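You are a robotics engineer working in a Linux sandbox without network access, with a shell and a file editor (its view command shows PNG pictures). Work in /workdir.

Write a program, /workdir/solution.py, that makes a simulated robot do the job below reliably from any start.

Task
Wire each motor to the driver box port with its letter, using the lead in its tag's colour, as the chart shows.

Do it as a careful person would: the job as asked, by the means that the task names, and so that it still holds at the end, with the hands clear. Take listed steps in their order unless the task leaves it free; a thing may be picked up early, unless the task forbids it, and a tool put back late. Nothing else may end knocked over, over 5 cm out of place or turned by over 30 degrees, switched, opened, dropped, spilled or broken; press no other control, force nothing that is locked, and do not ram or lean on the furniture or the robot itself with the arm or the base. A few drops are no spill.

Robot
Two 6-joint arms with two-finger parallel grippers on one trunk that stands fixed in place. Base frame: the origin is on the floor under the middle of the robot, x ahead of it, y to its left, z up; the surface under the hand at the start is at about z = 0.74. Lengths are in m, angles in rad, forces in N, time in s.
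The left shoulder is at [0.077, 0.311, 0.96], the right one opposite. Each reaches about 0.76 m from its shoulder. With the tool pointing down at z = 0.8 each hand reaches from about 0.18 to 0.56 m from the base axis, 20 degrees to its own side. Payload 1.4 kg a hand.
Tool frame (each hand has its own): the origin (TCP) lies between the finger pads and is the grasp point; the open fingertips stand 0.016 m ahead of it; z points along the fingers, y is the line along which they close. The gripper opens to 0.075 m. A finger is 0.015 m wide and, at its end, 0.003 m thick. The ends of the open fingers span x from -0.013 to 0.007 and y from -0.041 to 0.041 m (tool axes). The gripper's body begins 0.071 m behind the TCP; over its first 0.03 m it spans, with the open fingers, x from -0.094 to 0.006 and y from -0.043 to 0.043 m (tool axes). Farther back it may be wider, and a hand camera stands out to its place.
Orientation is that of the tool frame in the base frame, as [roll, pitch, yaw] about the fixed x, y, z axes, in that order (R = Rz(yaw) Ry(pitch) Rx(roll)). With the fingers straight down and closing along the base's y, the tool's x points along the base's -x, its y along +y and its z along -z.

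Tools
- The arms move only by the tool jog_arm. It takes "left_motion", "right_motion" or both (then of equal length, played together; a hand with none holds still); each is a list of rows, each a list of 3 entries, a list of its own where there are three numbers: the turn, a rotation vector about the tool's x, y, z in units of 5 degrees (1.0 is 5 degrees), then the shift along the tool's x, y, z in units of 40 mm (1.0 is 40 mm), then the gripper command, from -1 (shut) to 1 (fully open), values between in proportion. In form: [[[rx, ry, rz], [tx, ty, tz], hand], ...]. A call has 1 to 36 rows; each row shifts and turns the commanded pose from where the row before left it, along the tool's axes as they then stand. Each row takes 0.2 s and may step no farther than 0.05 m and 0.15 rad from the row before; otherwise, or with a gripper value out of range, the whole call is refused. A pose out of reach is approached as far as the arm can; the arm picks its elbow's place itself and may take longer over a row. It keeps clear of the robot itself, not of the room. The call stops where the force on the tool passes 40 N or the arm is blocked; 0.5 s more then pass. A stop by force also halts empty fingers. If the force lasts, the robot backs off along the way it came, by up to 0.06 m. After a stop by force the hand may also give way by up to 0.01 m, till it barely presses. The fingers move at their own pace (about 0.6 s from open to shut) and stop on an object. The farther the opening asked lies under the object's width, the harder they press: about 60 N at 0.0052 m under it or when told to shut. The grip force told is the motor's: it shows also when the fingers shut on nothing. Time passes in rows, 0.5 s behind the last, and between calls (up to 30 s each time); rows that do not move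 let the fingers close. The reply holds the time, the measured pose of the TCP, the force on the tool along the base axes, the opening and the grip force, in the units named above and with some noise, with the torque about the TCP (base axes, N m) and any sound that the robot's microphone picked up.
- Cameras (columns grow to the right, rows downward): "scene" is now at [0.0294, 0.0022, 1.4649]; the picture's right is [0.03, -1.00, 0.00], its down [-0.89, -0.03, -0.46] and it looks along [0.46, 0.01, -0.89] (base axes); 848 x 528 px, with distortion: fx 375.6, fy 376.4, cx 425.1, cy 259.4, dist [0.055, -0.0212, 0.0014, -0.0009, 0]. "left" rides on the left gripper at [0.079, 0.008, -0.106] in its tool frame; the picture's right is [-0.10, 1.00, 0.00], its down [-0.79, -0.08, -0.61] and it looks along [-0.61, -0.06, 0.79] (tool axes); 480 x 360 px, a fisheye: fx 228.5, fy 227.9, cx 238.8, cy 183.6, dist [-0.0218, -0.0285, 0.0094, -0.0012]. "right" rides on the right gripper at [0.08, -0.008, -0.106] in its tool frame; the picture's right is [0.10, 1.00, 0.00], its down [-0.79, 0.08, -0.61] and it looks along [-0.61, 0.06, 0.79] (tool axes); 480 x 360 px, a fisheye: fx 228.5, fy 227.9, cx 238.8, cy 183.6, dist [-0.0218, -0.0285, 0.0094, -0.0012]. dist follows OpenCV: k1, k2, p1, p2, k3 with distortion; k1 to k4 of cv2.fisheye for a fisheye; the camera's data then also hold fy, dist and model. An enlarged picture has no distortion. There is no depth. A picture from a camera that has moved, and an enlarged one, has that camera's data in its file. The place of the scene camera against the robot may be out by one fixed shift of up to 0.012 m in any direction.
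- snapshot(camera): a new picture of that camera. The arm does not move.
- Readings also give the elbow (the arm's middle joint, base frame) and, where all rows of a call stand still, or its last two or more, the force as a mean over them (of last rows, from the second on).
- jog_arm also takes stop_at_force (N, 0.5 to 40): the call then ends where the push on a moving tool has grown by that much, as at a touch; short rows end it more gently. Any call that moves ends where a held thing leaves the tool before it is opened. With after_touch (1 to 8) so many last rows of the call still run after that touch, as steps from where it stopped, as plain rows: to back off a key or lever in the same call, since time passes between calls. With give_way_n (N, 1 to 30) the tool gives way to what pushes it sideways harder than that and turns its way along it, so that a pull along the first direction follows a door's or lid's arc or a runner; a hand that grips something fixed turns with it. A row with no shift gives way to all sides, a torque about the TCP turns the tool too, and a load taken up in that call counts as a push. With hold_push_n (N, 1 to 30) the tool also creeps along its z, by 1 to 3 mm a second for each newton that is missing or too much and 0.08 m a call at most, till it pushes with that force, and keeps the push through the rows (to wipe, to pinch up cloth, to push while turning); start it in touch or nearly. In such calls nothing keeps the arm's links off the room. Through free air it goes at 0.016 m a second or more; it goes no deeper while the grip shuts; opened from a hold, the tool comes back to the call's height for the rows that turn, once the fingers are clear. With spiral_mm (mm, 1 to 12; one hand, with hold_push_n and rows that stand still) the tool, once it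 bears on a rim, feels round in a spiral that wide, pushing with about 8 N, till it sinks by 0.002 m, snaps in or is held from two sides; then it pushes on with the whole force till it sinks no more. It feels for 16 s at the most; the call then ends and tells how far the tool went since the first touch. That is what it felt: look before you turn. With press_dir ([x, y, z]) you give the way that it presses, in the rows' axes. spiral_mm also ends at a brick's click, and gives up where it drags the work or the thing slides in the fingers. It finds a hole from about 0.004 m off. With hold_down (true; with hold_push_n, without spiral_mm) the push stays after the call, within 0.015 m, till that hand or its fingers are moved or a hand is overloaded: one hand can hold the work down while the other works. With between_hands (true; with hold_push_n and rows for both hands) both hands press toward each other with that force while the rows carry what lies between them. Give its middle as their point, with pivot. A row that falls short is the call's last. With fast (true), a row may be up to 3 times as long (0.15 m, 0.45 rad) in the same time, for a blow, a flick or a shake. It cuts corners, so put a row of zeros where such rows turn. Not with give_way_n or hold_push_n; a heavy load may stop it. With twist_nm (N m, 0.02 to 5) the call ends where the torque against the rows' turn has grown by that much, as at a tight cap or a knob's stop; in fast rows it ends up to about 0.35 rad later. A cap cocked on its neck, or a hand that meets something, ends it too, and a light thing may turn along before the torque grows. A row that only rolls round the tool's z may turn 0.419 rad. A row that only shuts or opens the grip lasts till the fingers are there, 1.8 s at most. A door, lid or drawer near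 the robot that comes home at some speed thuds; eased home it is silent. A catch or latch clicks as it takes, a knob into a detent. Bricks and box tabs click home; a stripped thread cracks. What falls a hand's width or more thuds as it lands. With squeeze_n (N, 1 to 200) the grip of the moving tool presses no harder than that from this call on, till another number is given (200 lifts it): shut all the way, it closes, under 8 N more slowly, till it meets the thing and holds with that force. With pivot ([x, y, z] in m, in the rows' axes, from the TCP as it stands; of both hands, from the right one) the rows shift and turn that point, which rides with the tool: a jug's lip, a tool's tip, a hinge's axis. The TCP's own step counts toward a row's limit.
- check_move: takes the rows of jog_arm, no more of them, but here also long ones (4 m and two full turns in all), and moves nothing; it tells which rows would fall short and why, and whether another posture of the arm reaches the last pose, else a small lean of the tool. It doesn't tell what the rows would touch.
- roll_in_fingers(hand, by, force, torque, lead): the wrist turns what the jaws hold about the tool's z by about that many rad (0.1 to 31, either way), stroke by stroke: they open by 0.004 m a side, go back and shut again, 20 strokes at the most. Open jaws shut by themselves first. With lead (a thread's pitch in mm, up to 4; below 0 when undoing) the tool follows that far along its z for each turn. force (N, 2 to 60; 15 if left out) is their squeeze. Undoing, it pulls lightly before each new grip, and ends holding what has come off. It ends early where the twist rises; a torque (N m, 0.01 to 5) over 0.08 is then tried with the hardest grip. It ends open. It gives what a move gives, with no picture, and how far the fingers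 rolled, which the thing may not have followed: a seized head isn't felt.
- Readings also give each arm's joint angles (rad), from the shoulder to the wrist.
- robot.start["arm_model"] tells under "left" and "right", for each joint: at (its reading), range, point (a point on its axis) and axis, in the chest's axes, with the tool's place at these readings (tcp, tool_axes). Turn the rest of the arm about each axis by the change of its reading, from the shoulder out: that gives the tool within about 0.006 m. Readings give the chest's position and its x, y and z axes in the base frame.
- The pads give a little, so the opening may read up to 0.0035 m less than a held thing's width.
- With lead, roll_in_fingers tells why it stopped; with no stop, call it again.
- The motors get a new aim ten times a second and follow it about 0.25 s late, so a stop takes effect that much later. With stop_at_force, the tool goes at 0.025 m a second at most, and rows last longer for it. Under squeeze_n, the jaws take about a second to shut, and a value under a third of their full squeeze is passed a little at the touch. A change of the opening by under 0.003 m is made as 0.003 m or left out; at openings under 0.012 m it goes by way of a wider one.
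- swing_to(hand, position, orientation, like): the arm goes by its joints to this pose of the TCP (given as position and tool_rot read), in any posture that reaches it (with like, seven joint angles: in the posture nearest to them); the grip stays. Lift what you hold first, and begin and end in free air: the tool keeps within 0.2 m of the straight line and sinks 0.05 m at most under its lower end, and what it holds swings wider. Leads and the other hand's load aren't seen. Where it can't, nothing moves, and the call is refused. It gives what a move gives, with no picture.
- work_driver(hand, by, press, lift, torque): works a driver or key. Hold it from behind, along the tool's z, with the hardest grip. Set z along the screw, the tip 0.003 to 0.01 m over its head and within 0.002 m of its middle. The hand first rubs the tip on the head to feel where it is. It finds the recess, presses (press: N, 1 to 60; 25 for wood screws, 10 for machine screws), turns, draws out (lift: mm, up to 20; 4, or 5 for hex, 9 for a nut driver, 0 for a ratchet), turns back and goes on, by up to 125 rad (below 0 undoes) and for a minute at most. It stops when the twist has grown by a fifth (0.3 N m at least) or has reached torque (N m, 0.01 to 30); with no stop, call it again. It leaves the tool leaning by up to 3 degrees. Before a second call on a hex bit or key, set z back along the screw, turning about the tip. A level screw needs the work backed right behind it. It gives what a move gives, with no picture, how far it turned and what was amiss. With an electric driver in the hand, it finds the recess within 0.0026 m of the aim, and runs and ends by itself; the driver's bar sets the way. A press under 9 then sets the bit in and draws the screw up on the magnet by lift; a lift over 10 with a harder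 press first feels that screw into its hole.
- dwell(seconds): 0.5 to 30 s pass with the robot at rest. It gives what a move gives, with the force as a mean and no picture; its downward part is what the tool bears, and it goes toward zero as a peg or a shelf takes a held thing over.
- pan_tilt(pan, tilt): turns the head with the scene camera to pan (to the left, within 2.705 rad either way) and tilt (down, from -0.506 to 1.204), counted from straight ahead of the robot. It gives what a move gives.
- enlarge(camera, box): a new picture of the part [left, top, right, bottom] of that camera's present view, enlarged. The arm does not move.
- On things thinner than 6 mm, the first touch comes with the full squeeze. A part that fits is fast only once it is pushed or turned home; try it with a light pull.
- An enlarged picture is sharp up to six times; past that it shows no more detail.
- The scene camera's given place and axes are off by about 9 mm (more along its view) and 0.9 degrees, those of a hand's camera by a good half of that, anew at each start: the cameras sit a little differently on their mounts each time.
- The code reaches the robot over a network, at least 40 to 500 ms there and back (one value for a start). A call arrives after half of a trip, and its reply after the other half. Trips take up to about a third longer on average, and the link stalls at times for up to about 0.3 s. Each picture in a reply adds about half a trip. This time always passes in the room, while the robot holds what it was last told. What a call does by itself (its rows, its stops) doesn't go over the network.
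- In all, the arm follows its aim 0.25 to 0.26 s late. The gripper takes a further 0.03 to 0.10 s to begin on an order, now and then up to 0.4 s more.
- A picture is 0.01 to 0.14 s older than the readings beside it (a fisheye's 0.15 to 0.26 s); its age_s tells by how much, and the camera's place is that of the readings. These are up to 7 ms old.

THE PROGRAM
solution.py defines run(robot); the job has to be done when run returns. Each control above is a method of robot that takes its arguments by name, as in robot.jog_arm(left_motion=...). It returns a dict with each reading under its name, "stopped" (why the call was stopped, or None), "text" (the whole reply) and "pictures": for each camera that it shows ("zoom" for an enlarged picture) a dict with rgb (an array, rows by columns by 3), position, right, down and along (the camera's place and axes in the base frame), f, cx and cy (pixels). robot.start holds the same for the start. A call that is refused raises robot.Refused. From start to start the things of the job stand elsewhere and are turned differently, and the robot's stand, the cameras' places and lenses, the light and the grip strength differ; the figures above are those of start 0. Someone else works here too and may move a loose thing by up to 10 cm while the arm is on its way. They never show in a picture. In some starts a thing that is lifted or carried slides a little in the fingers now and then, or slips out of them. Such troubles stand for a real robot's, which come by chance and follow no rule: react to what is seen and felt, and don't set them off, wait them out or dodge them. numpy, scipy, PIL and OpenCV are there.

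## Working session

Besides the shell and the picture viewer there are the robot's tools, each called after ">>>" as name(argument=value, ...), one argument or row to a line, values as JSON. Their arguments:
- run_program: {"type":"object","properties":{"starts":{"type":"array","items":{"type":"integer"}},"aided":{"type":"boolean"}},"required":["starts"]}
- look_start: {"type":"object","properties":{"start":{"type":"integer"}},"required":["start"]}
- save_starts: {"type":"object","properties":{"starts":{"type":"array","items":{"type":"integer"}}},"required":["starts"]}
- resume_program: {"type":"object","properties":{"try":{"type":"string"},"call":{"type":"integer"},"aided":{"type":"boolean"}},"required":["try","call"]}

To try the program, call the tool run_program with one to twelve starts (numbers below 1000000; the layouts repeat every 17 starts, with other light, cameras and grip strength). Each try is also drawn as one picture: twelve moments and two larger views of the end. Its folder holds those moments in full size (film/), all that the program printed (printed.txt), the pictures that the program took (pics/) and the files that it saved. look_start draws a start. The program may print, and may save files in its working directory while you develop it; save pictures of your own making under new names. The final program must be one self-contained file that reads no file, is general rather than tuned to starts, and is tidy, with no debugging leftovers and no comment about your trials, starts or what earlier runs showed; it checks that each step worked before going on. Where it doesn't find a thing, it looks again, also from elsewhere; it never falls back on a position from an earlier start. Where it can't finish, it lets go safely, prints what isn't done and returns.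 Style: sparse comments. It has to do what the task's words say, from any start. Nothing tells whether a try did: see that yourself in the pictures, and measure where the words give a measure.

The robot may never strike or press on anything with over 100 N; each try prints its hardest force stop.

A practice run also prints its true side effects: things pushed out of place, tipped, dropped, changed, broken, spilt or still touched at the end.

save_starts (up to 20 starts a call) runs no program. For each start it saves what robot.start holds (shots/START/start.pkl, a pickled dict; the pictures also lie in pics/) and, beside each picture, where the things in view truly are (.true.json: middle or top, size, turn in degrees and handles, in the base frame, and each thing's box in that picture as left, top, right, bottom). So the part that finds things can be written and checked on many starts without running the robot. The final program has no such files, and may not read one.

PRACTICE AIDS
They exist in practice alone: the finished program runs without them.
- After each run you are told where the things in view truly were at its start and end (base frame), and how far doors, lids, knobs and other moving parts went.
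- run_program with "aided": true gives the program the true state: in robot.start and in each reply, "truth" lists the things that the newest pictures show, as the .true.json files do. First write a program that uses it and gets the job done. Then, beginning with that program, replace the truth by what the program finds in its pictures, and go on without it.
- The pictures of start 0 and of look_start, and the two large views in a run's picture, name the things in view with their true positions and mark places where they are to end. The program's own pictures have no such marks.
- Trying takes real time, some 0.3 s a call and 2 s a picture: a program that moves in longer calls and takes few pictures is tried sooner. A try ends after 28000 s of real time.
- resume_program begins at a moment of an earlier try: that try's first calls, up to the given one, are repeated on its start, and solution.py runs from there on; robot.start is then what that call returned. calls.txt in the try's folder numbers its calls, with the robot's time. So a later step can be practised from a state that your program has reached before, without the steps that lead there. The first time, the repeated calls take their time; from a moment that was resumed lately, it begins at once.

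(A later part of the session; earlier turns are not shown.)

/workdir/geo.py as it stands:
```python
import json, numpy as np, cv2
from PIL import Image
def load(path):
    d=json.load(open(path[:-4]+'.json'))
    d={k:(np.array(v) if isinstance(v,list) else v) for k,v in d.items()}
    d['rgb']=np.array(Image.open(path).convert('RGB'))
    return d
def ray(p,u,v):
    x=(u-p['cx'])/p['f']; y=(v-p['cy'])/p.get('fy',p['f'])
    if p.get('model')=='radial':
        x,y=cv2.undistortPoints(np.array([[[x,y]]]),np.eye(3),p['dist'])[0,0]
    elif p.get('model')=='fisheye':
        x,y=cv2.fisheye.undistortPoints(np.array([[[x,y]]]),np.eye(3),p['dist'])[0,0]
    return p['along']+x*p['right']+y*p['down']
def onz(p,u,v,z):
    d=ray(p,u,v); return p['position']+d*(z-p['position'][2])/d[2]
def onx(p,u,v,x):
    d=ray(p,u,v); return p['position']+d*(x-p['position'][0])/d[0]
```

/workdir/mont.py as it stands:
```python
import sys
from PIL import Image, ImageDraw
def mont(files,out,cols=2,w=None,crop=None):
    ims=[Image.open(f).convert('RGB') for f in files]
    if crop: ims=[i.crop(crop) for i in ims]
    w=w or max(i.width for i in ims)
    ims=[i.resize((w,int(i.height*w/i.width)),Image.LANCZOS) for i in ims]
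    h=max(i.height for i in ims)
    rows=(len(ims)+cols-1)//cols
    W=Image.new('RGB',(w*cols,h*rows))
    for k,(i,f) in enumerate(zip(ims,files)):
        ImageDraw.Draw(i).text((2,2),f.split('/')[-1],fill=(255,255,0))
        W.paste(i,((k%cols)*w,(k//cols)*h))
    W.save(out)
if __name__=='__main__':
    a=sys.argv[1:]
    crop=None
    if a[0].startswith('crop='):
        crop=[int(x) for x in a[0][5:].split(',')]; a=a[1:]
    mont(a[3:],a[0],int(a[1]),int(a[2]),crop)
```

View /workdir/tmp/a.png

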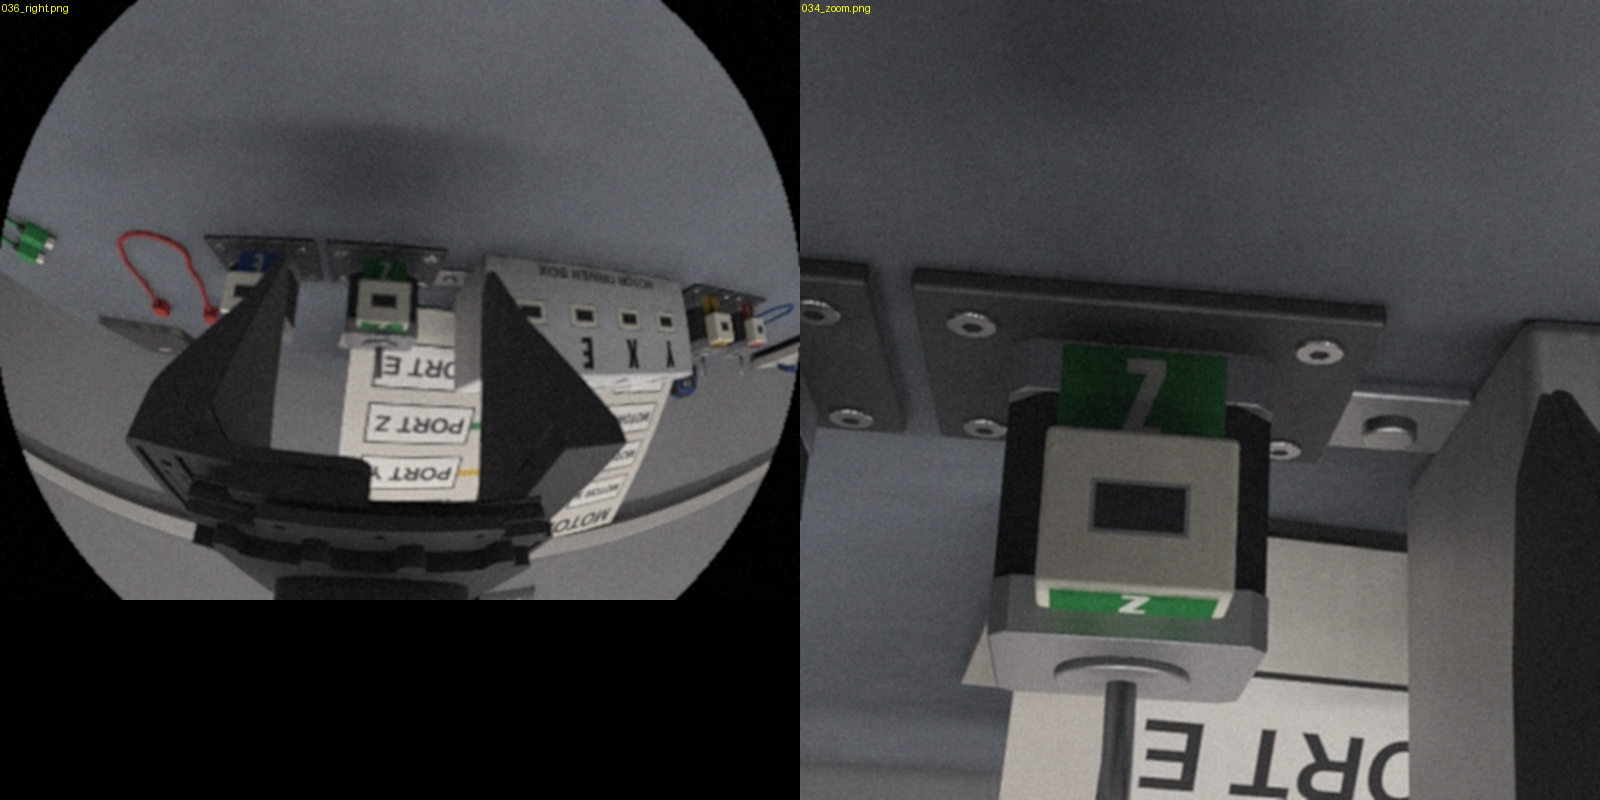

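View /workdir/runs/003_start7/film.png

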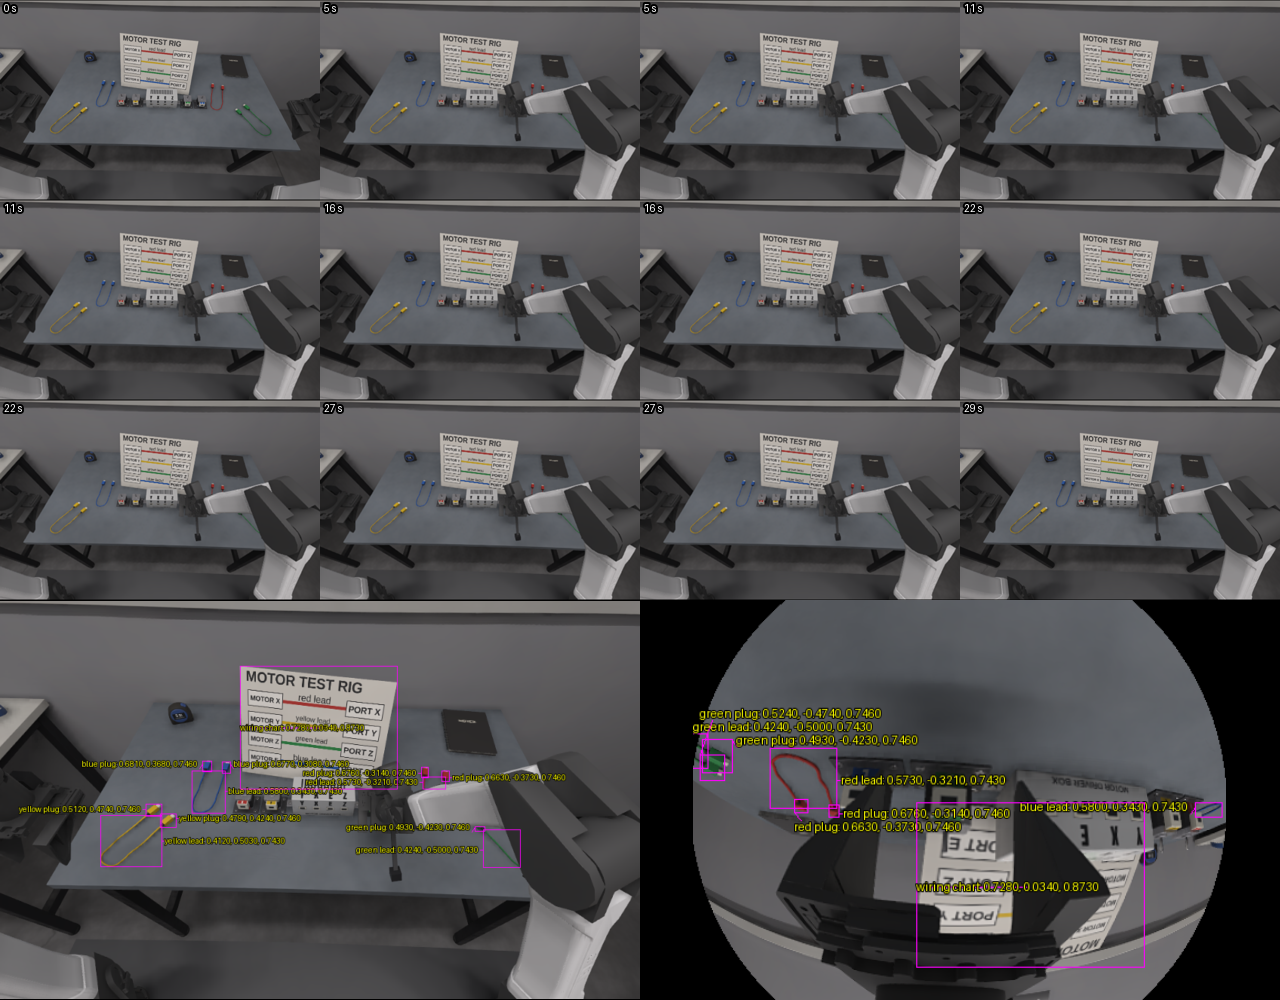

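```bash
mkdir -p /workdir/src /workdir/exp; cd /workdir; cat > exp/base.py <<'EOF'
import numpy as np, time, os, cv2, pickle
from scipy.spatial.transform import Rotation as Rot
np.set_printoptions(precision=4,suppress=True,linewidth=200)
def toolR(yaw,tilt):
    return Rot.from_euler('z',np.radians(yaw)).as_matrix()@Rot.from_euler('y',-np.radians(tilt)).as_matrix()@np.diag([-1.,1,-1])
def proj(p,P):
    d=np.atleast_2d(P)-p['position']; c=np.c_[d@p['right'],d@p['down'],d@p['along']]
    K=np.array([[p['f'],0,p['cx']],[0,p.get('fy',p['f']),p['cy']],[0,0,1]])
    if p.get('model')=='fisheye': return cv2.fisheye.projectPoints(c[None],np.zeros(3),np.zeros(3),K,p['dist'])[0][0]
    return cv2.projectPoints(c,np.zeros(3),np.zeros(3),K,p.get('dist',np.zeros(5)))[0][:,0]
def zoom(robot,pic,cam,P,half):
    u,v=proj(pic,P)[0]
    return robot.enlarge(camera=cam,box=[int(u-half),int(v-half),int(u+half),int(v+half)])
class Arm:
    def __init__(s,robot,name):
        s.robot=robot; s.name=name; s.read(robot.start); s.cp,s.cR=s.p.copy(),s.R.copy(); s.g=s.r[name+'_gripper_width']/0.075*2-1
        s.g=min(s.g,1)
    def read(s,r):
        s.r=r; s.p=np.array(r[s.name+'_position']); s.R=Rot.from_euler('xyz',r[s.name+'_tool_rot']).as_matrix()
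    def show(s,r):
        extra=[l for l in r['text'].split('\n') if not l.startswith(('left','right','chest','head','time_s'))]
        print('t %.1f'%(r['time_s']),'p',s.p,'err',np.round((s.p-s.cp)*1000,1),'deg',np.round(np.degrees(Rot.from_matrix(s.R@s.cR.T).as_rotvec()),1),'F',r[s.name+'_contact_force'],'w',r[s.name+'_gripper_width'],r[s.name+'_grip_force'],r['stopped'],extra)
    def move(s,p,R=None,step=0.03,rest=0,**kw):
        R=s.cR if R is None else R
        rv=Rot.from_matrix(s.cR.T@R).as_rotvec(); d=np.array(p)-s.cp
        n=int(max(1,np.ceil(np.linalg.norm(d)/step),np.ceil(np.linalg.norm(rv)/0.12)))
        rows=[];Rk=s.cR
        for i in range(n):
            rows.append([list(rv/n/np.radians(5)),list(Rk.T@d/n/0.04),s.g]); Rk=Rk@Rot.from_rotvec(rv/n).as_matrix()
        rows+=[[[0,0,0],[0,0,0],s.g]]*rest
        r=s.robot.jog_arm(**{s.name+'_motion':rows},**kw)
        s.cp,s.cR=np.array(p),R; s.read(r); s.show(r)
        if r['stopped']: s.cp=s.p.copy()
        return r
    def grip(s,w,**kw):
        s.g=w/0.075*2-1
        return s.move(s.cp,**kw)
EOF
cat exp/base.py > solution.py; cat >> solution.py <<'EOF'
def run(robot):
    a=Arm(robot,'right')
    print(robot.check_move(right_motion=[[[0,0,0],[0,0,0],1]])['text'])
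    print(robot.check_move(right_motion=[[[0,0,0],[-20,0,0],1]])['text'])
    sc=robot.start['pictures']['scene']
    P=np.array([0.40,-0.05,1.0])
    y=sc['position']-P; y/=np.linalg.norm(y)
    z=np.cross(y,[1,0,0]); z=np.array([0,1.,0])-y[1]*y; z/=np.linalg.norm(z)
    for sg in (1,-1):
        R=np.c_[np.cross(sg*y,z),sg*y,z]
        try:
            r=robot.swing_to(hand='right',position=list(P),orientation=list(Rot.from_matrix(R).as_euler('xyz')))
            a.read(r); a.cp,a.cR=P,R; a.show(r); print(r['right_joint angles'])
            break
        except robot.Refused as e: print(e)
    a.grip(0.016)
    zoom(robot,sc,'scene',P-0.05*z,90)
    zoom(robot,sc,'scene',P,33)
    print(a.p,a.R)
    R=toolR(31,30)
    P=np.array([0.493,-0.423,0.80])
    r=robot.swing_to(hand='right',position=list(P+[0,0,0.1]),orientation=list(Rot.from_matrix(R).as_euler('xyz')))
    a.read(r); a.cp,a.cR=P+[0,0,0.1],R; a.show(r)
    a.g=0.04/0.075*2-1
    a.move(P,R)
    pic=robot.snapshot(camera='right')['pictures']['right']
    zoom(robot,pic,'right',[0.493,-0.423,0.746],40)
    a.move([0.488,-0.426,0.77])
    pic=robot.snapshot(camera='right')['pictures']['right']
    zoom(robot,pic,'right',[0.493,-0.423,0.746],50)
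    a.move([0.488,-0.426,0.745],step=0.003,stop_at_force=5)
    print(robot.check_move(right_motion=[[[0,0,0],[0,0,0],1]])['text'])
    a.move(a.cp)
    zoom(robot,pic,'right',[0.493,-0.423,0.746],50)
    a.grip(0)
    zoom(robot,pic,'right',[0.493,-0.423,0.746],50)
    r=a.move(a.cp+[0,0,0.06])
    r=robot.snapshot(camera='right'); pic=r['pictures']['right']
    print([t for t in r['truth'] if 'green' in t['name']])
    zoom(robot,pic,'right',a.p+0.01*a.R[:,2],40)
    a.move([0.42,-0.14,0.81],toolR(0,30))
    a.move([0.465,-0.14,0.79])
    r=robot.snapshot(camera='right'); pic=r['pictures']['right']
    print([t for t in r['truth'] if 'green' in t['name']])
    zoom(robot,pic,'right',a.p+0.01*a.R[:,2],40)
    robot.snapshot(camera='scene')
    zoom(robot,sc,'scene',a.p,40)
EOF
```

```text
(no output)
```

>>> run_program(
  starts=[7],
  aided=true,
)

```text
start 7: the program ran to its end; ended at 19 s after 28 calls; force stops 0; side effects: rig green lead is still touched; picture: runs/004_start7/film.png
truly, at the start (base frame, m): red lead middle [0.573, -0.321, 0.743]; red plug middle [0.676, -0.314, 0.746], turned -103.0 degrees; red plug middle [0.663, -0.373, 0.746], turned -103.0 degrees; yellow lead middle [0.412, 0.503, 0.743]; yellow plug middle [0.512, 0.474, 0.746], turned -123.0 degrees; yellow plug middle [0.479, 0.424, 0.746], turned -123.0 degrees; green lead middle [0.424, -0.5, 0.743]; green plug middle [0.524, -0.474, 0.746], turned -59.0 degrees; green plug middle [0.493, -0.423, 0.746], turned -59.0 degrees; blue lead middle [0.58, 0.343, 0.743]; blue plug middle [0.677, 0.308, 0.746], turned -93.0 degrees; blue plug middle [0.681, 0.368, 0.746], turned -93.0 degrees
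truly, at the end (base frame, m): red lead middle [0.573, -0.321, 0.743]; red plug middle [0.676, -0.314, 0.746], turned -103.0 degrees; red plug middle [0.663, -0.373, 0.746], turned -103.0 degrees; yellow lead middle [0.412, 0.503, 0.743]; yellow plug middle [0.512, 0.474, 0.746], turned -123.0 degrees; yellow plug middle [0.479, 0.424, 0.746], turned -123.0 degrees; green lead middle [0.348, -0.164, 0.752]; green plug middle [0.391, -0.274, 0.746], turned -136.0 degrees; green plug middle [0.468, -0.137, 0.78], turned -91.0 degrees; blue lead middle [0.58, 0.343, 0.743]; blue plug middle [0.677, 0.308, 0.746], turned -93.0 degrees; blue plug middle [0.681, 0.368, 0.746], turned -93.0 degrees; wiring chart middle [0.728, 0.034, 0.873], turned -98.0 degrees
-0.2 -0.1] F [1.3, -0.1, -0.6] w 0.0158 0.1 None []
[ 0.4    -0.0505  1.0015] [[-0.7973 -0.6012  0.0542]
 [ 0.0013  0.0881  0.9961]
 [-0.6036  0.7943 -0.0694]]
t 4.9 p [ 0.4927 -0.4243  0.901 ] err [-0.3 -1.3  1. ] deg [-0.2 -0.5 -0.3] F [-3.2, 0.8, -0.9] w 0.0158 0.0 None []
t 6.3 p [ 0.4943 -0.4234  0.8029] err [ 1.3 -0.4  2.9] deg [-0.2 -0.5 -0. ] F [-3.4, 0.0, 2.7] w 0.0397 0.0 None []
t 7.7 p [ 0.4902 -0.4245  0.773 ] err [2.2 1.5 3. ] deg [-0.2 -0.2 -0.1] F [-1.5, 0.5, 2.1] w 0.0397 0.1 None []
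t 9.9 p [ 0.4881 -0.4254  0.7621] err [ 0.1  0.6 17.1] deg [-0.1  0.  -0.1] F [4.1, -2.0, -1.2] w 0.0397 0.0 stopped in row 5 (right hand): the force on the tool changed by as much as was asked; the commanded pose now lies on the row's line, as far along as the tool got ["stopped in row 5 (right hand): the force on the tool changed by as much as was asked; the commanded pose now lies on the row's line, as far along as the tool got"]
every row is in reach
t 10.9 p [ 0.4878 -0.4258  0.7618] err [-0.3 -0.4 -0.3] deg [-0.2  0.1 -0.1] F [2.2, -1.1, -0.4] w 0.0397 0.0 None []
t 12.2 p [ 0.4873 -0.4253  0.7617] err [-0.8  0.1 -0.4] deg [-0.1  0.3 -0.1] F [0.8, 0.3, 0.8] w 0.0147 50.9 None []
t 13.7 p [ 0.4862 -0.4254  0.819 ] err [-1.9  0.  -3.1] deg [ 0.1  0.5 -0.1] F [5.4, -0.9, -4.5] w 0.0147 51.3 None []
[{'name': 'green lead', 'centre': [0.424, -0.496, 0.761], 'corners': [[0.388, -0.543, 0.742], [0.508, -0.484, 0.746], [0.477, -0.436, 0.804], [0.368, -0.499, 0.754]], 'top_z': 0.804}, {'name': 'green plug', 'centre': [0.524, -0.474, 0.746], 'size': [0.016, 0.013, 0.042], 'yaw': -59.0, 'tilt': 90, 'foot_top_z': [0.74, 0.753]}, {'name': 'green plug', 'centre': [0.494, -0.426, 0.804], 'size': [0.016, 0.013, 0.042], 'yaw': -60.0, 'tilt': 89, 'foot_top_z': [0.796, 0.811]}]
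t 16.8 p [ 0.4201 -0.1398  0.8107] err [0.1 0.2 0.7] deg [ 0.2 -0.2  0.2] F [-2.9, -1.5, 1.2] w 0.0147 50.9 None []
t 17.8 p [ 0.4618 -0.1425  0.7915] err [-3.2 -2.5  1.5] deg [-0.3  0.2 -0.1] F [-7.9, -3.0, 2.2] w 0.0147 51.2 None []
[{'name': 'green lead', 'centre': [0.348, -0.164, 0.752], 'corners': [[0.377, -0.261, 0.746], [0.449, -0.137, 0.779], [0.321, -0.118, 0.746], [0.288, -0.161, 0.741]], 'top_z': 0.779}, {'name': 'green plug', 'centre': [0.391, -0.274, 0.746], 'size': [0.016, 0.013, 0.042], 'yaw': -136.0, 'tilt': 90, 'foot_top_z': [0.74, 0.753]}, {'name': 'green plug', 'centre': [0.468, -0.137, 0.78], 'size': [0.016, 0.013, 0.042], 'yaw': -91.0, 'tilt': 92, 'foot_top_z': [0.772, 0.787]}]
```

```bash
cd /workdir; d=$(ls -d runs/* | tail -1); head -c 2200 $d/printed.txt; ls $d/pics/*.png | tail -n +4; python3 mont.py tmp/a.png 4 450 $(ls $d/pics/*.png | tail -n +6);  python3 mont.py tmp/b.png 2 800 $(ls $d/pics/*.png | tail -n +4 | head -2)
```

```text
every row is in reach
right hand would fall short: row 1 (row 1: joint 4 at its end (1 is at the shoulder); short by 0.653 m and 0.0 rad; no clear posture reaches the last pose from here)
t 1.8 p [ 0.4009 -0.0501  1.0031] err [ 0.9 -0.1  3.1] deg [ 0.  -0.5 -0.4] F [4.2, 0.2, 0.6] w 0.075 0.0 None []
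[0.225, 0.316, 0.0, 2.142, -0.644, 0.295, 0.682]
t 3.0 p [ 0.4    -0.0505  1.0015] err [ 0.  -0.5  1.5] deg [ 0.  -0.2 -0.1] F [1.3, -0.1, -0.6] w 0.0158 0.1 None []
[ 0.4    -0.0505  1.0015] [[-0.7973 -0.6012  0.0542]
 [ 0.0013  0.0881  0.9961]
 [-0.6036  0.7943 -0.0694]]
t 4.9 p [ 0.4927 -0.4243  0.901 ] err [-0.3 -1.3  1. ] deg [-0.2 -0.5 -0.3] F [-3.2, 0.8, -0.9] w 0.0158 0.0 None []
t 6.3 p [ 0.4943 -0.4234  0.8029] err [ 1.3 -0.4  2.9] deg [-0.2 -0.5 -0. ] F [-3.4, 0.0, 2.7] w 0.0397 0.0 None []
t 7.7 p [ 0.4902 -0.4245  0.773 ] err [2.2 1.5 3. ] deg [-0.2 -0.2 -0.1] F [-1.5, 0.5, 2.1] w 0.0397 0.1 None []
t 9.9 p [ 0.4881 -0.4254  0.7621] err [ 0.1  0.6 17.1] deg [-0.1  0.  -0.1] F [4.1, -2.0, -1.2] w 0.0397 0.0 stopped in row 5 (right hand): the force on the tool changed by as much as was asked; the commanded pose now lies on the row's line, as far along as the tool got ["stopped in row 5 (right hand): the force on the tool changed by as much as was asked; the commanded pose now lies on the row's line, as far along as the tool got"]
every row is in reach
t 10.9 p [ 0.4878 -0.4258  0.7618] err [-0.3 -0.4 -0.3] deg [-0.2  0.1 -0.1] F [2.2, -1.1, -0.4] w 0.0397 0.0 None []
t 12.2 p [ 0.4873 -0.4253  0.7617] err [-0.8  0.1 -0.4] deg [-0.1  0.3 -0.1] F [0.8, 0.3, 0.8] w 0.0147 50.9 None []
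t 13.7 p [ 0.4862 -0.4254  0.819 ] err [-1.9  0.  -3.1] deg [ 0.1  0.5 -0.1] F [5.4, -0.9, -4.5] w 0.0147 51.3 None []
[{'name': 'green lead', 'centre': [0.424, -0.496, 0.761], 'corners': [[0.388, -0.543, 0.742], [0.508, -0.484, 0.746], [0.477, -0.436, 0.804], [0.368, -0.499, 0.754]], 'top_z': 0.804}, {'name': 'green plug', 'centre': [0.524, -0.474, 0.746], 'size': [0.016, 0.013, 0.042], 'yaw': -59.0, 'tilt': 90, 'foot_top_z': [0.74, 0.753]}, {'name': 'green plug', 'centre': [0.494, -0.426, 0.804], 'size': [0.016, 0.013, 0.042], 'yaw': -60.0, 'tilt': 89, 'foot_top_z': [0.796, 0runs/004_start7/pics/005_zoom.png
runs/004_start7/pics/006_zoom.png
runs/004_start7/pics/010_right.png
runs/004_start7/pics/011_zoom.png
runs/004_start7/pics/013_right.png
runs/004_start7/pics/014_zoom.png
runs/004_start7/pics/018_zoom.png
runs/004_start7/pics/021_zoom.png
runs/004_start7/pics/023_right.png
runs/004_start7/pics/024_zoom.png
runs/004_start7/pics/028_right.png
runs/004_start7/pics/029_zoom.png
runs/004_start7/pics/030_scene.png
runs/004_start7/pics/031_zoom.png
```

View /workdir/tmp/a.png

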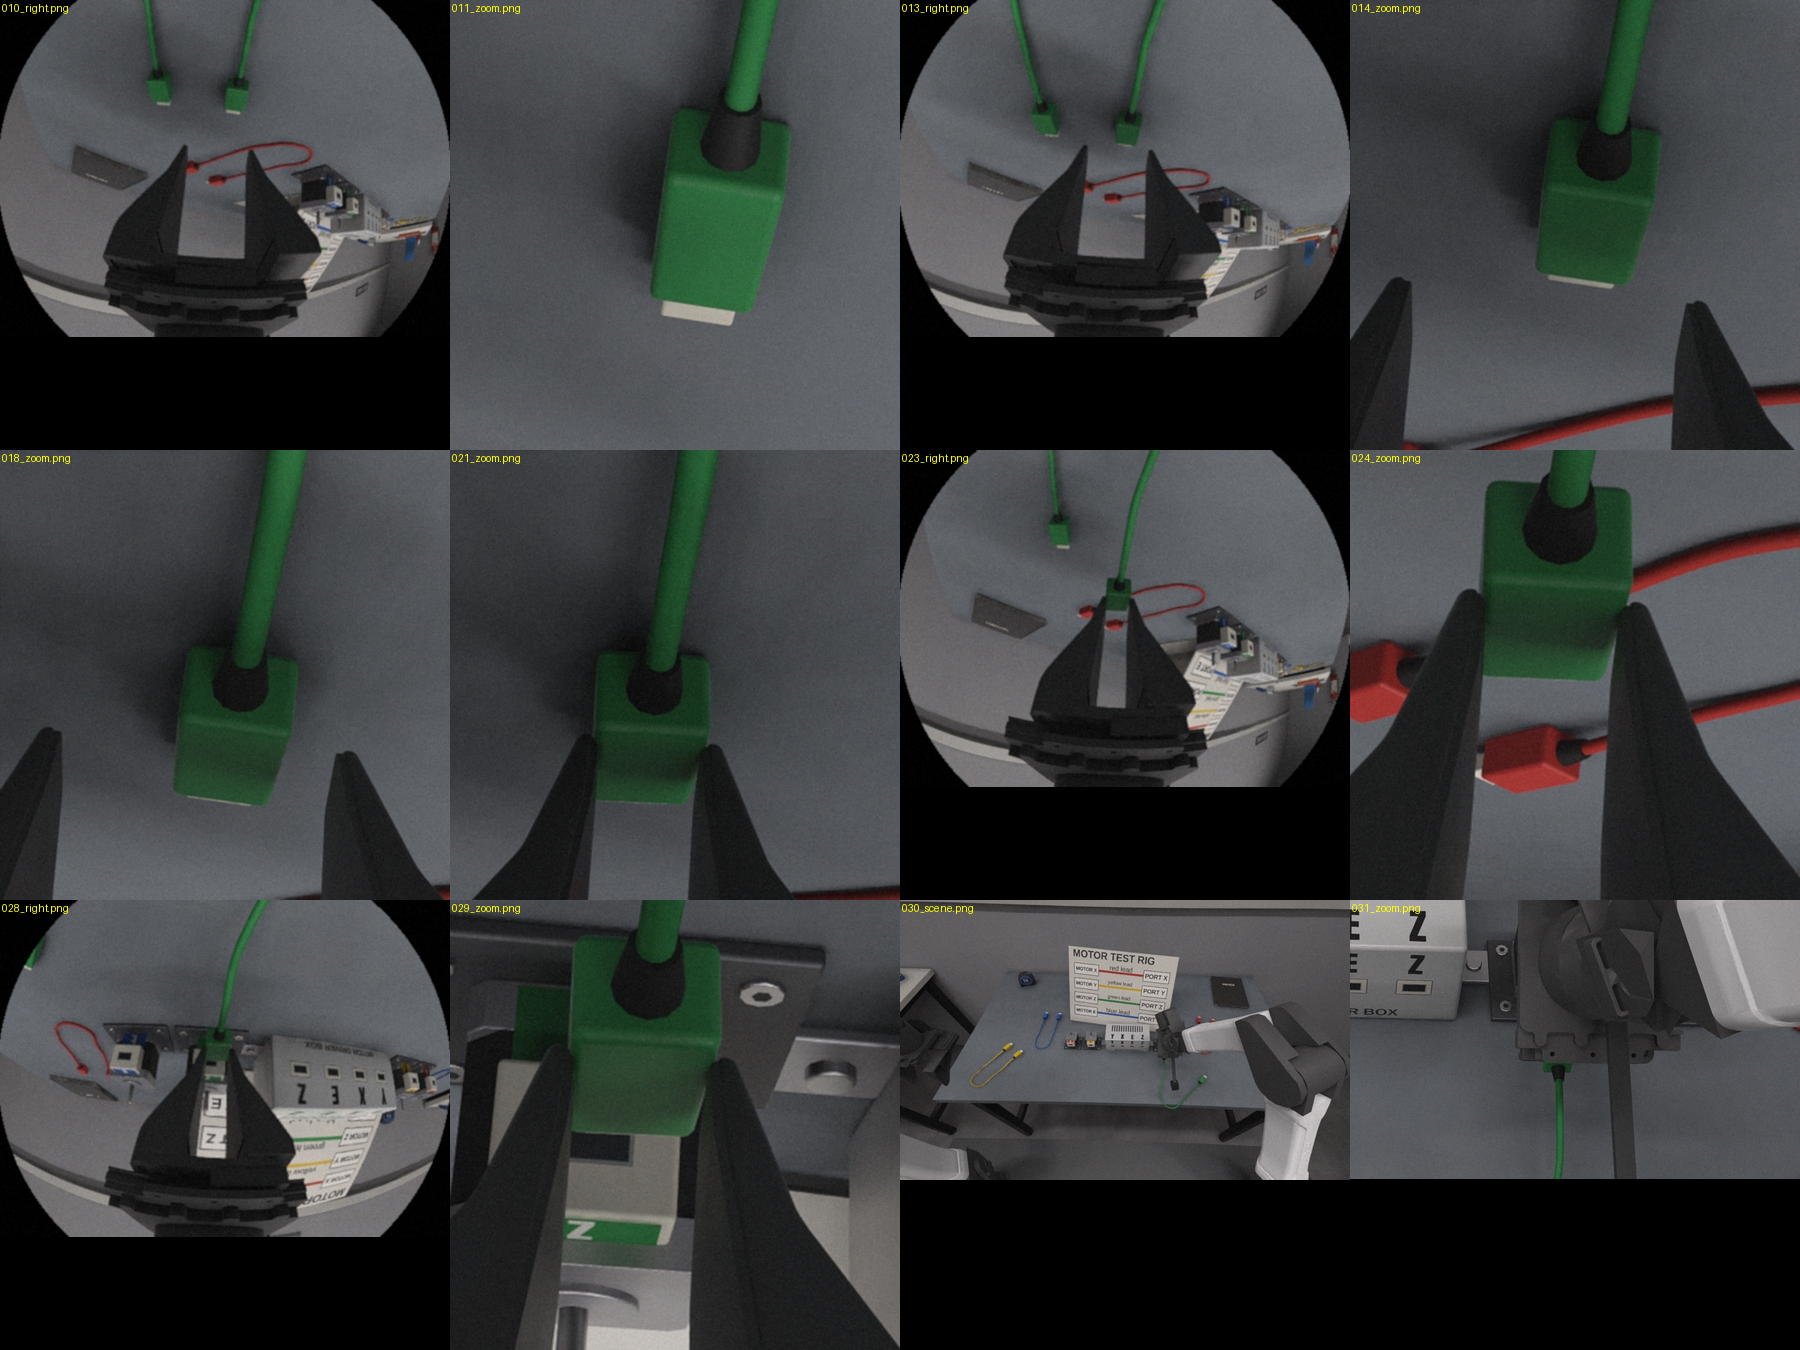

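View /workdir/tmp/b.png

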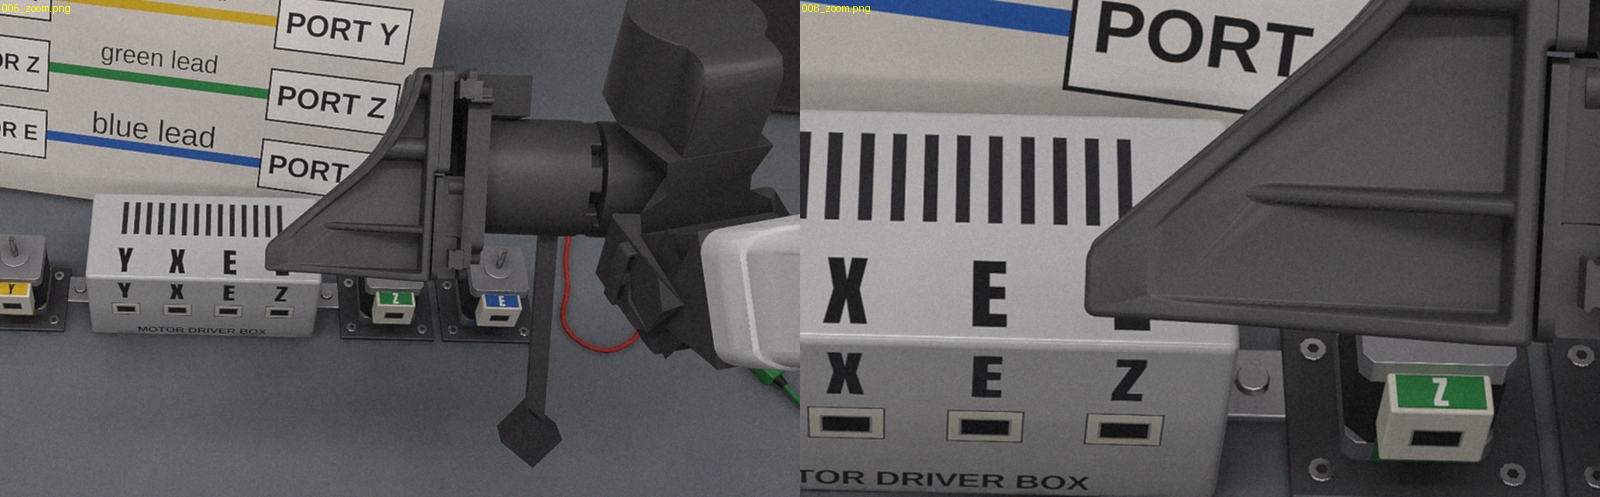

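```bash
cd /workdir
cat exp/base.py > solution.py; cat >> solution.py <<'EOF'
def run(robot):
    a=Arm(robot,'right')
    sc=robot.start['pictures']['scene']
    for t in robot.start['truth']:
        if t['name'].endswith('plug'): zoom(robot,sc,'scene',t['centre'],25)
    for y in (0.24,0.16,0.05,-0.03,-0.14,-0.22):
        zoom(robot,sc,'scene',[0.53,y,0.775],33)
    for P,yaw,tilt,looks in (([0.45,-0.05,0.80],0,30,[(-0.055,0.785,45),(-0.015,0.785,45),(-0.03,0.785,90)]),
                       ([0.47,-0.14,0.81],0,20,[(-0.14,0.77,45),(-0.14,0.77,80),(-0.22,0.77,60)]),
                       ([0.46,-0.16,0.84],30,10,[(-0.14,0.77,45),(-0.06,0.78,60),(-0.22,0.77,50)]),
                       ([0.50,-0.30,0.82],80,20,[(-0.22,0.77,50),(-0.22,0.77,90)]),
                       ([0.47,-0.02,0.90],0,10,[(-0.02,0.79,50),(0.0,0.79,90)]),):
        a.move([a.cp[0],a.cp[1],0.9])
        a.move([P[0],P[1],0.9],toolR(yaw,tilt))
        a.move(P,rest=2)
        pic=robot.snapshot(camera='right')['pictures']['right']
        for y,z,h in looks:
            zoom(robot,pic,'right',[0.505,y,z],h)
    a.move([0.4,-0.3,0.9],toolR(0,30))
    for w in (0.075,0.04,0.016,0.0):
        a.grip(w,rest=2)
        pic=robot.snapshot(camera='right')['pictures']['right']
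        zoom(robot,pic,'right',a.p+0.005*a.R[:,2],40 if w<0.03 else 80)
EOF
```

```text
(no output)
```

>>> run_program(
  starts=[7],
  aided=true,
)

```text
start 7: the program ran to its end; ended at 44 s after 60 calls; force stops 0; side effects: none; picture: runs/005_start7/film.png
truly, at the start (base frame, m): red lead middle [0.573, -0.321, 0.743]; red plug middle [0.676, -0.314, 0.746], turned -103.0 degrees; red plug middle [0.663, -0.373, 0.746], turned -103.0 degrees; yellow lead middle [0.412, 0.503, 0.743]; yellow plug middle [0.512, 0.474, 0.746], turned -123.0 degrees; yellow plug middle [0.479, 0.424, 0.746], turned -123.0 degrees; green lead middle [0.424, -0.5, 0.743]; green plug middle [0.524, -0.474, 0.746], turned -59.0 degrees; green plug middle [0.493, -0.423, 0.746], turned -59.0 degrees; blue lead middle [0.58, 0.343, 0.743]; blue plug middle [0.677, 0.308, 0.746], turned -93.0 degrees; blue plug middle [0.681, 0.368, 0.746], turned -93.0 degrees
truly, at the end (base frame, m): red lead middle [0.573, -0.321, 0.743]; red plug middle [0.676, -0.314, 0.746], turned -103.0 degrees; red plug middle [0.663, -0.373, 0.746], turned -103.0 degrees; yellow lead middle [0.412, 0.503, 0.743]; yellow plug middle [0.512, 0.474, 0.746], turned -123.0 degrees; yellow plug middle [0.479, 0.424, 0.746], turned -123.0 degrees; green lead middle [0.424, -0.5, 0.743]; green plug middle [0.524, -0.474, 0.746], turned -59.0 degrees; green plug middle [0.493, -0.423, 0.746], turned -59.0 degrees; blue lead middle [0.58, 0.343, 0.743]; blue plug middle [0.677, 0.308, 0.746], turned -93.0 degrees; blue plug middle [0.681, 0.368, 0.746], turned -93.0 degrees
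t 4.2 p [ 0.263  -0.4657  0.9016] err [ 0.4 -1.2  1.6] deg [-0.1 -0.2 -0.1] F [0.8, -1.2, 2.7] w 0.075 0.0 None []
t 8.1 p [ 0.4475 -0.0512  0.9008] err [-2.5 -1.2  0.8] deg [ 0.3 -0.   0.3] F [-5.3, -5.2, -1.7] w 0.075 0.0 None []
t 9.9 p [ 0.4501 -0.0486  0.8031] err [0.1 1.4 3.1] deg [ 0.4 -0.1  0.3] F [-0.3, -0.3, 2.3] w 0.075 0.0 None []
t 12.2 p [ 0.4478 -0.0513  0.8959] err [-2.2 -1.3 -4.1] deg [0.1 0.5 0.3] F [-0.5, -0.5, -3.5] w 0.075 0.1 None []
t 13.7 p [ 0.4705 -0.1402  0.9023] err [ 0.5 -0.2  2.3] deg [ 0.1 -0.8 -0.1] F [-1.0, -0.8, -0.2] w 0.075 0.1 None []
t 15.3 p [ 0.472 -0.14   0.813] err [2. 0. 3.] deg [-0.1 -0.5 -0.1] F [0.6, 0.6, 1.2] w 0.075 0.0 None []
t 17.5 p [ 0.471  -0.1403  0.896 ] err [ 1.  -0.3 -4. ] deg [-0.4  0.1 -0. ] F [-0.7, -0.7, -2.0] w 0.075 0.0 None []
t 19.1 p [ 0.4604 -0.1596  0.9019] err [0.4 0.4 1.9] deg [-0.2 -0.5 -0.4] F [-4.3, -0.7, -0.2] w 0.075 0.1 None []
t 20.8 p [ 0.459  -0.1609  0.8437] err [-1.  -0.9  3.7] deg [-0.3 -0.4 -0.1] F [-0.8, -0.3, 0.6] w 0.075 0.1 None []
t 23.1 p [ 0.4592 -0.1611  0.8956] err [-0.8 -1.1 -4.4] deg [-0.5  0.1 -0.1] F [-1.4, 0.9, -1.5] w 0.075 0.0 None []
t 25.3 p [ 0.5019 -0.3008  0.9028] err [ 1.9 -0.8  2.8] deg [-0.3 -0.4 -0.1] F [5.8, -0.4, 1.3] w 0.075 0.0 None []
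t 27.0 p [ 0.502  -0.3004  0.8249] err [ 2.  -0.4  4.9] deg [-0.3 -0.5 -0.1] F [-0.2, 0.3, 1.2] w 0.075 0.0 None []
t 28.8 p [ 0.5006 -0.301   0.8961] err [ 0.6 -1.  -3.9] deg [-0.2  0.3 -0.1] F [-3.6, 0.8, -2.1] w 0.075 0.0 None []
t 31.9 p [ 0.467  -0.0218  0.8966] err [-3.  -1.8 -3.4] deg [-0.5  1.2  0.1] F [10.1, 5.6, 1.4] w 0.075 0.0 None []
t 33.1 p [ 0.4671 -0.0215  0.8858] err [ -2.9  -1.5 -14.2] deg [-1.   2.   0.2] F [12.5, 8.5, 0.8] w 0.075 0.0 None []
t 36.4 p [ 0.394  -0.2993  0.8953] err [-6.   0.7 -4.7] deg [-0.3  1.  -0.4] F [1.5, 1.8, 0.4] w 0.075 0.1 None []
t 37.6 p [ 0.3925 -0.2994  0.8939] err [-7.5  0.6 -6.1] deg [-0.4  1.3 -0.6] F [-2.0, 0.6, -2.9] w 0.075 0.0 None []
t 39.5 p [ 0.3928 -0.2994  0.8942] err [-7.2  0.6 -5.8] deg [-0.1  1.2 -0.3] F [-2.3, 0.3, -3.3] w 0.0399 0.0 None []
t 41.4 p [ 0.3936 -0.2991  0.8944] err [-6.4  0.9 -5.6] deg [-0.1  1.  -0.3] F [-1.6, -1.1, -2.0] w 0.016 0.0 None []
t 43.3 p [ 0.3981 -0.2991  0.8999] err [-1.9  0.9 -0.1] deg [-0.1  0.3 -0.1] F [-0.6, 0.1, -1.0] w 0.0 39.4 None []
```

```bash
cd /workdir; d=$(ls -d runs/* | tail -1); ls $d/pics/*.png | xargs -n1 basename | tr '\n' ' '; python3 mont.py tmp/a.png 4 480 $(ls $d/pics/*zoom.png | tail -n +15 | head -13)
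```

```text
000_left.png 000_right.png 000_scene.png 001_zoom.png 002_zoom.png 003_zoom.png 004_zoom.png 005_zoom.png 006_zoom.png 007_zoom.png 008_zoom.png 009_zoom.png 010_zoom.png 011_zoom.png 012_zoom.png 013_zoom.png 014_zoom.png 019_right.png 020_zoom.png 021_zoom.png 022_zoom.png 027_right.png 028_zoom.png 029_zoom.png 030_zoom.png 035_right.png 036_zoom.png 037_zoom.png 038_zoom.png 043_right.png 044_zoom.png 045_zoom.png 050_right.png 051_zoom.png 052_zoom.png 056_right.png 057_zoom.png 059_right.png 060_zoom.png 062_right.png 063_zoom.png 066_right.png 067_zoom.png 
```

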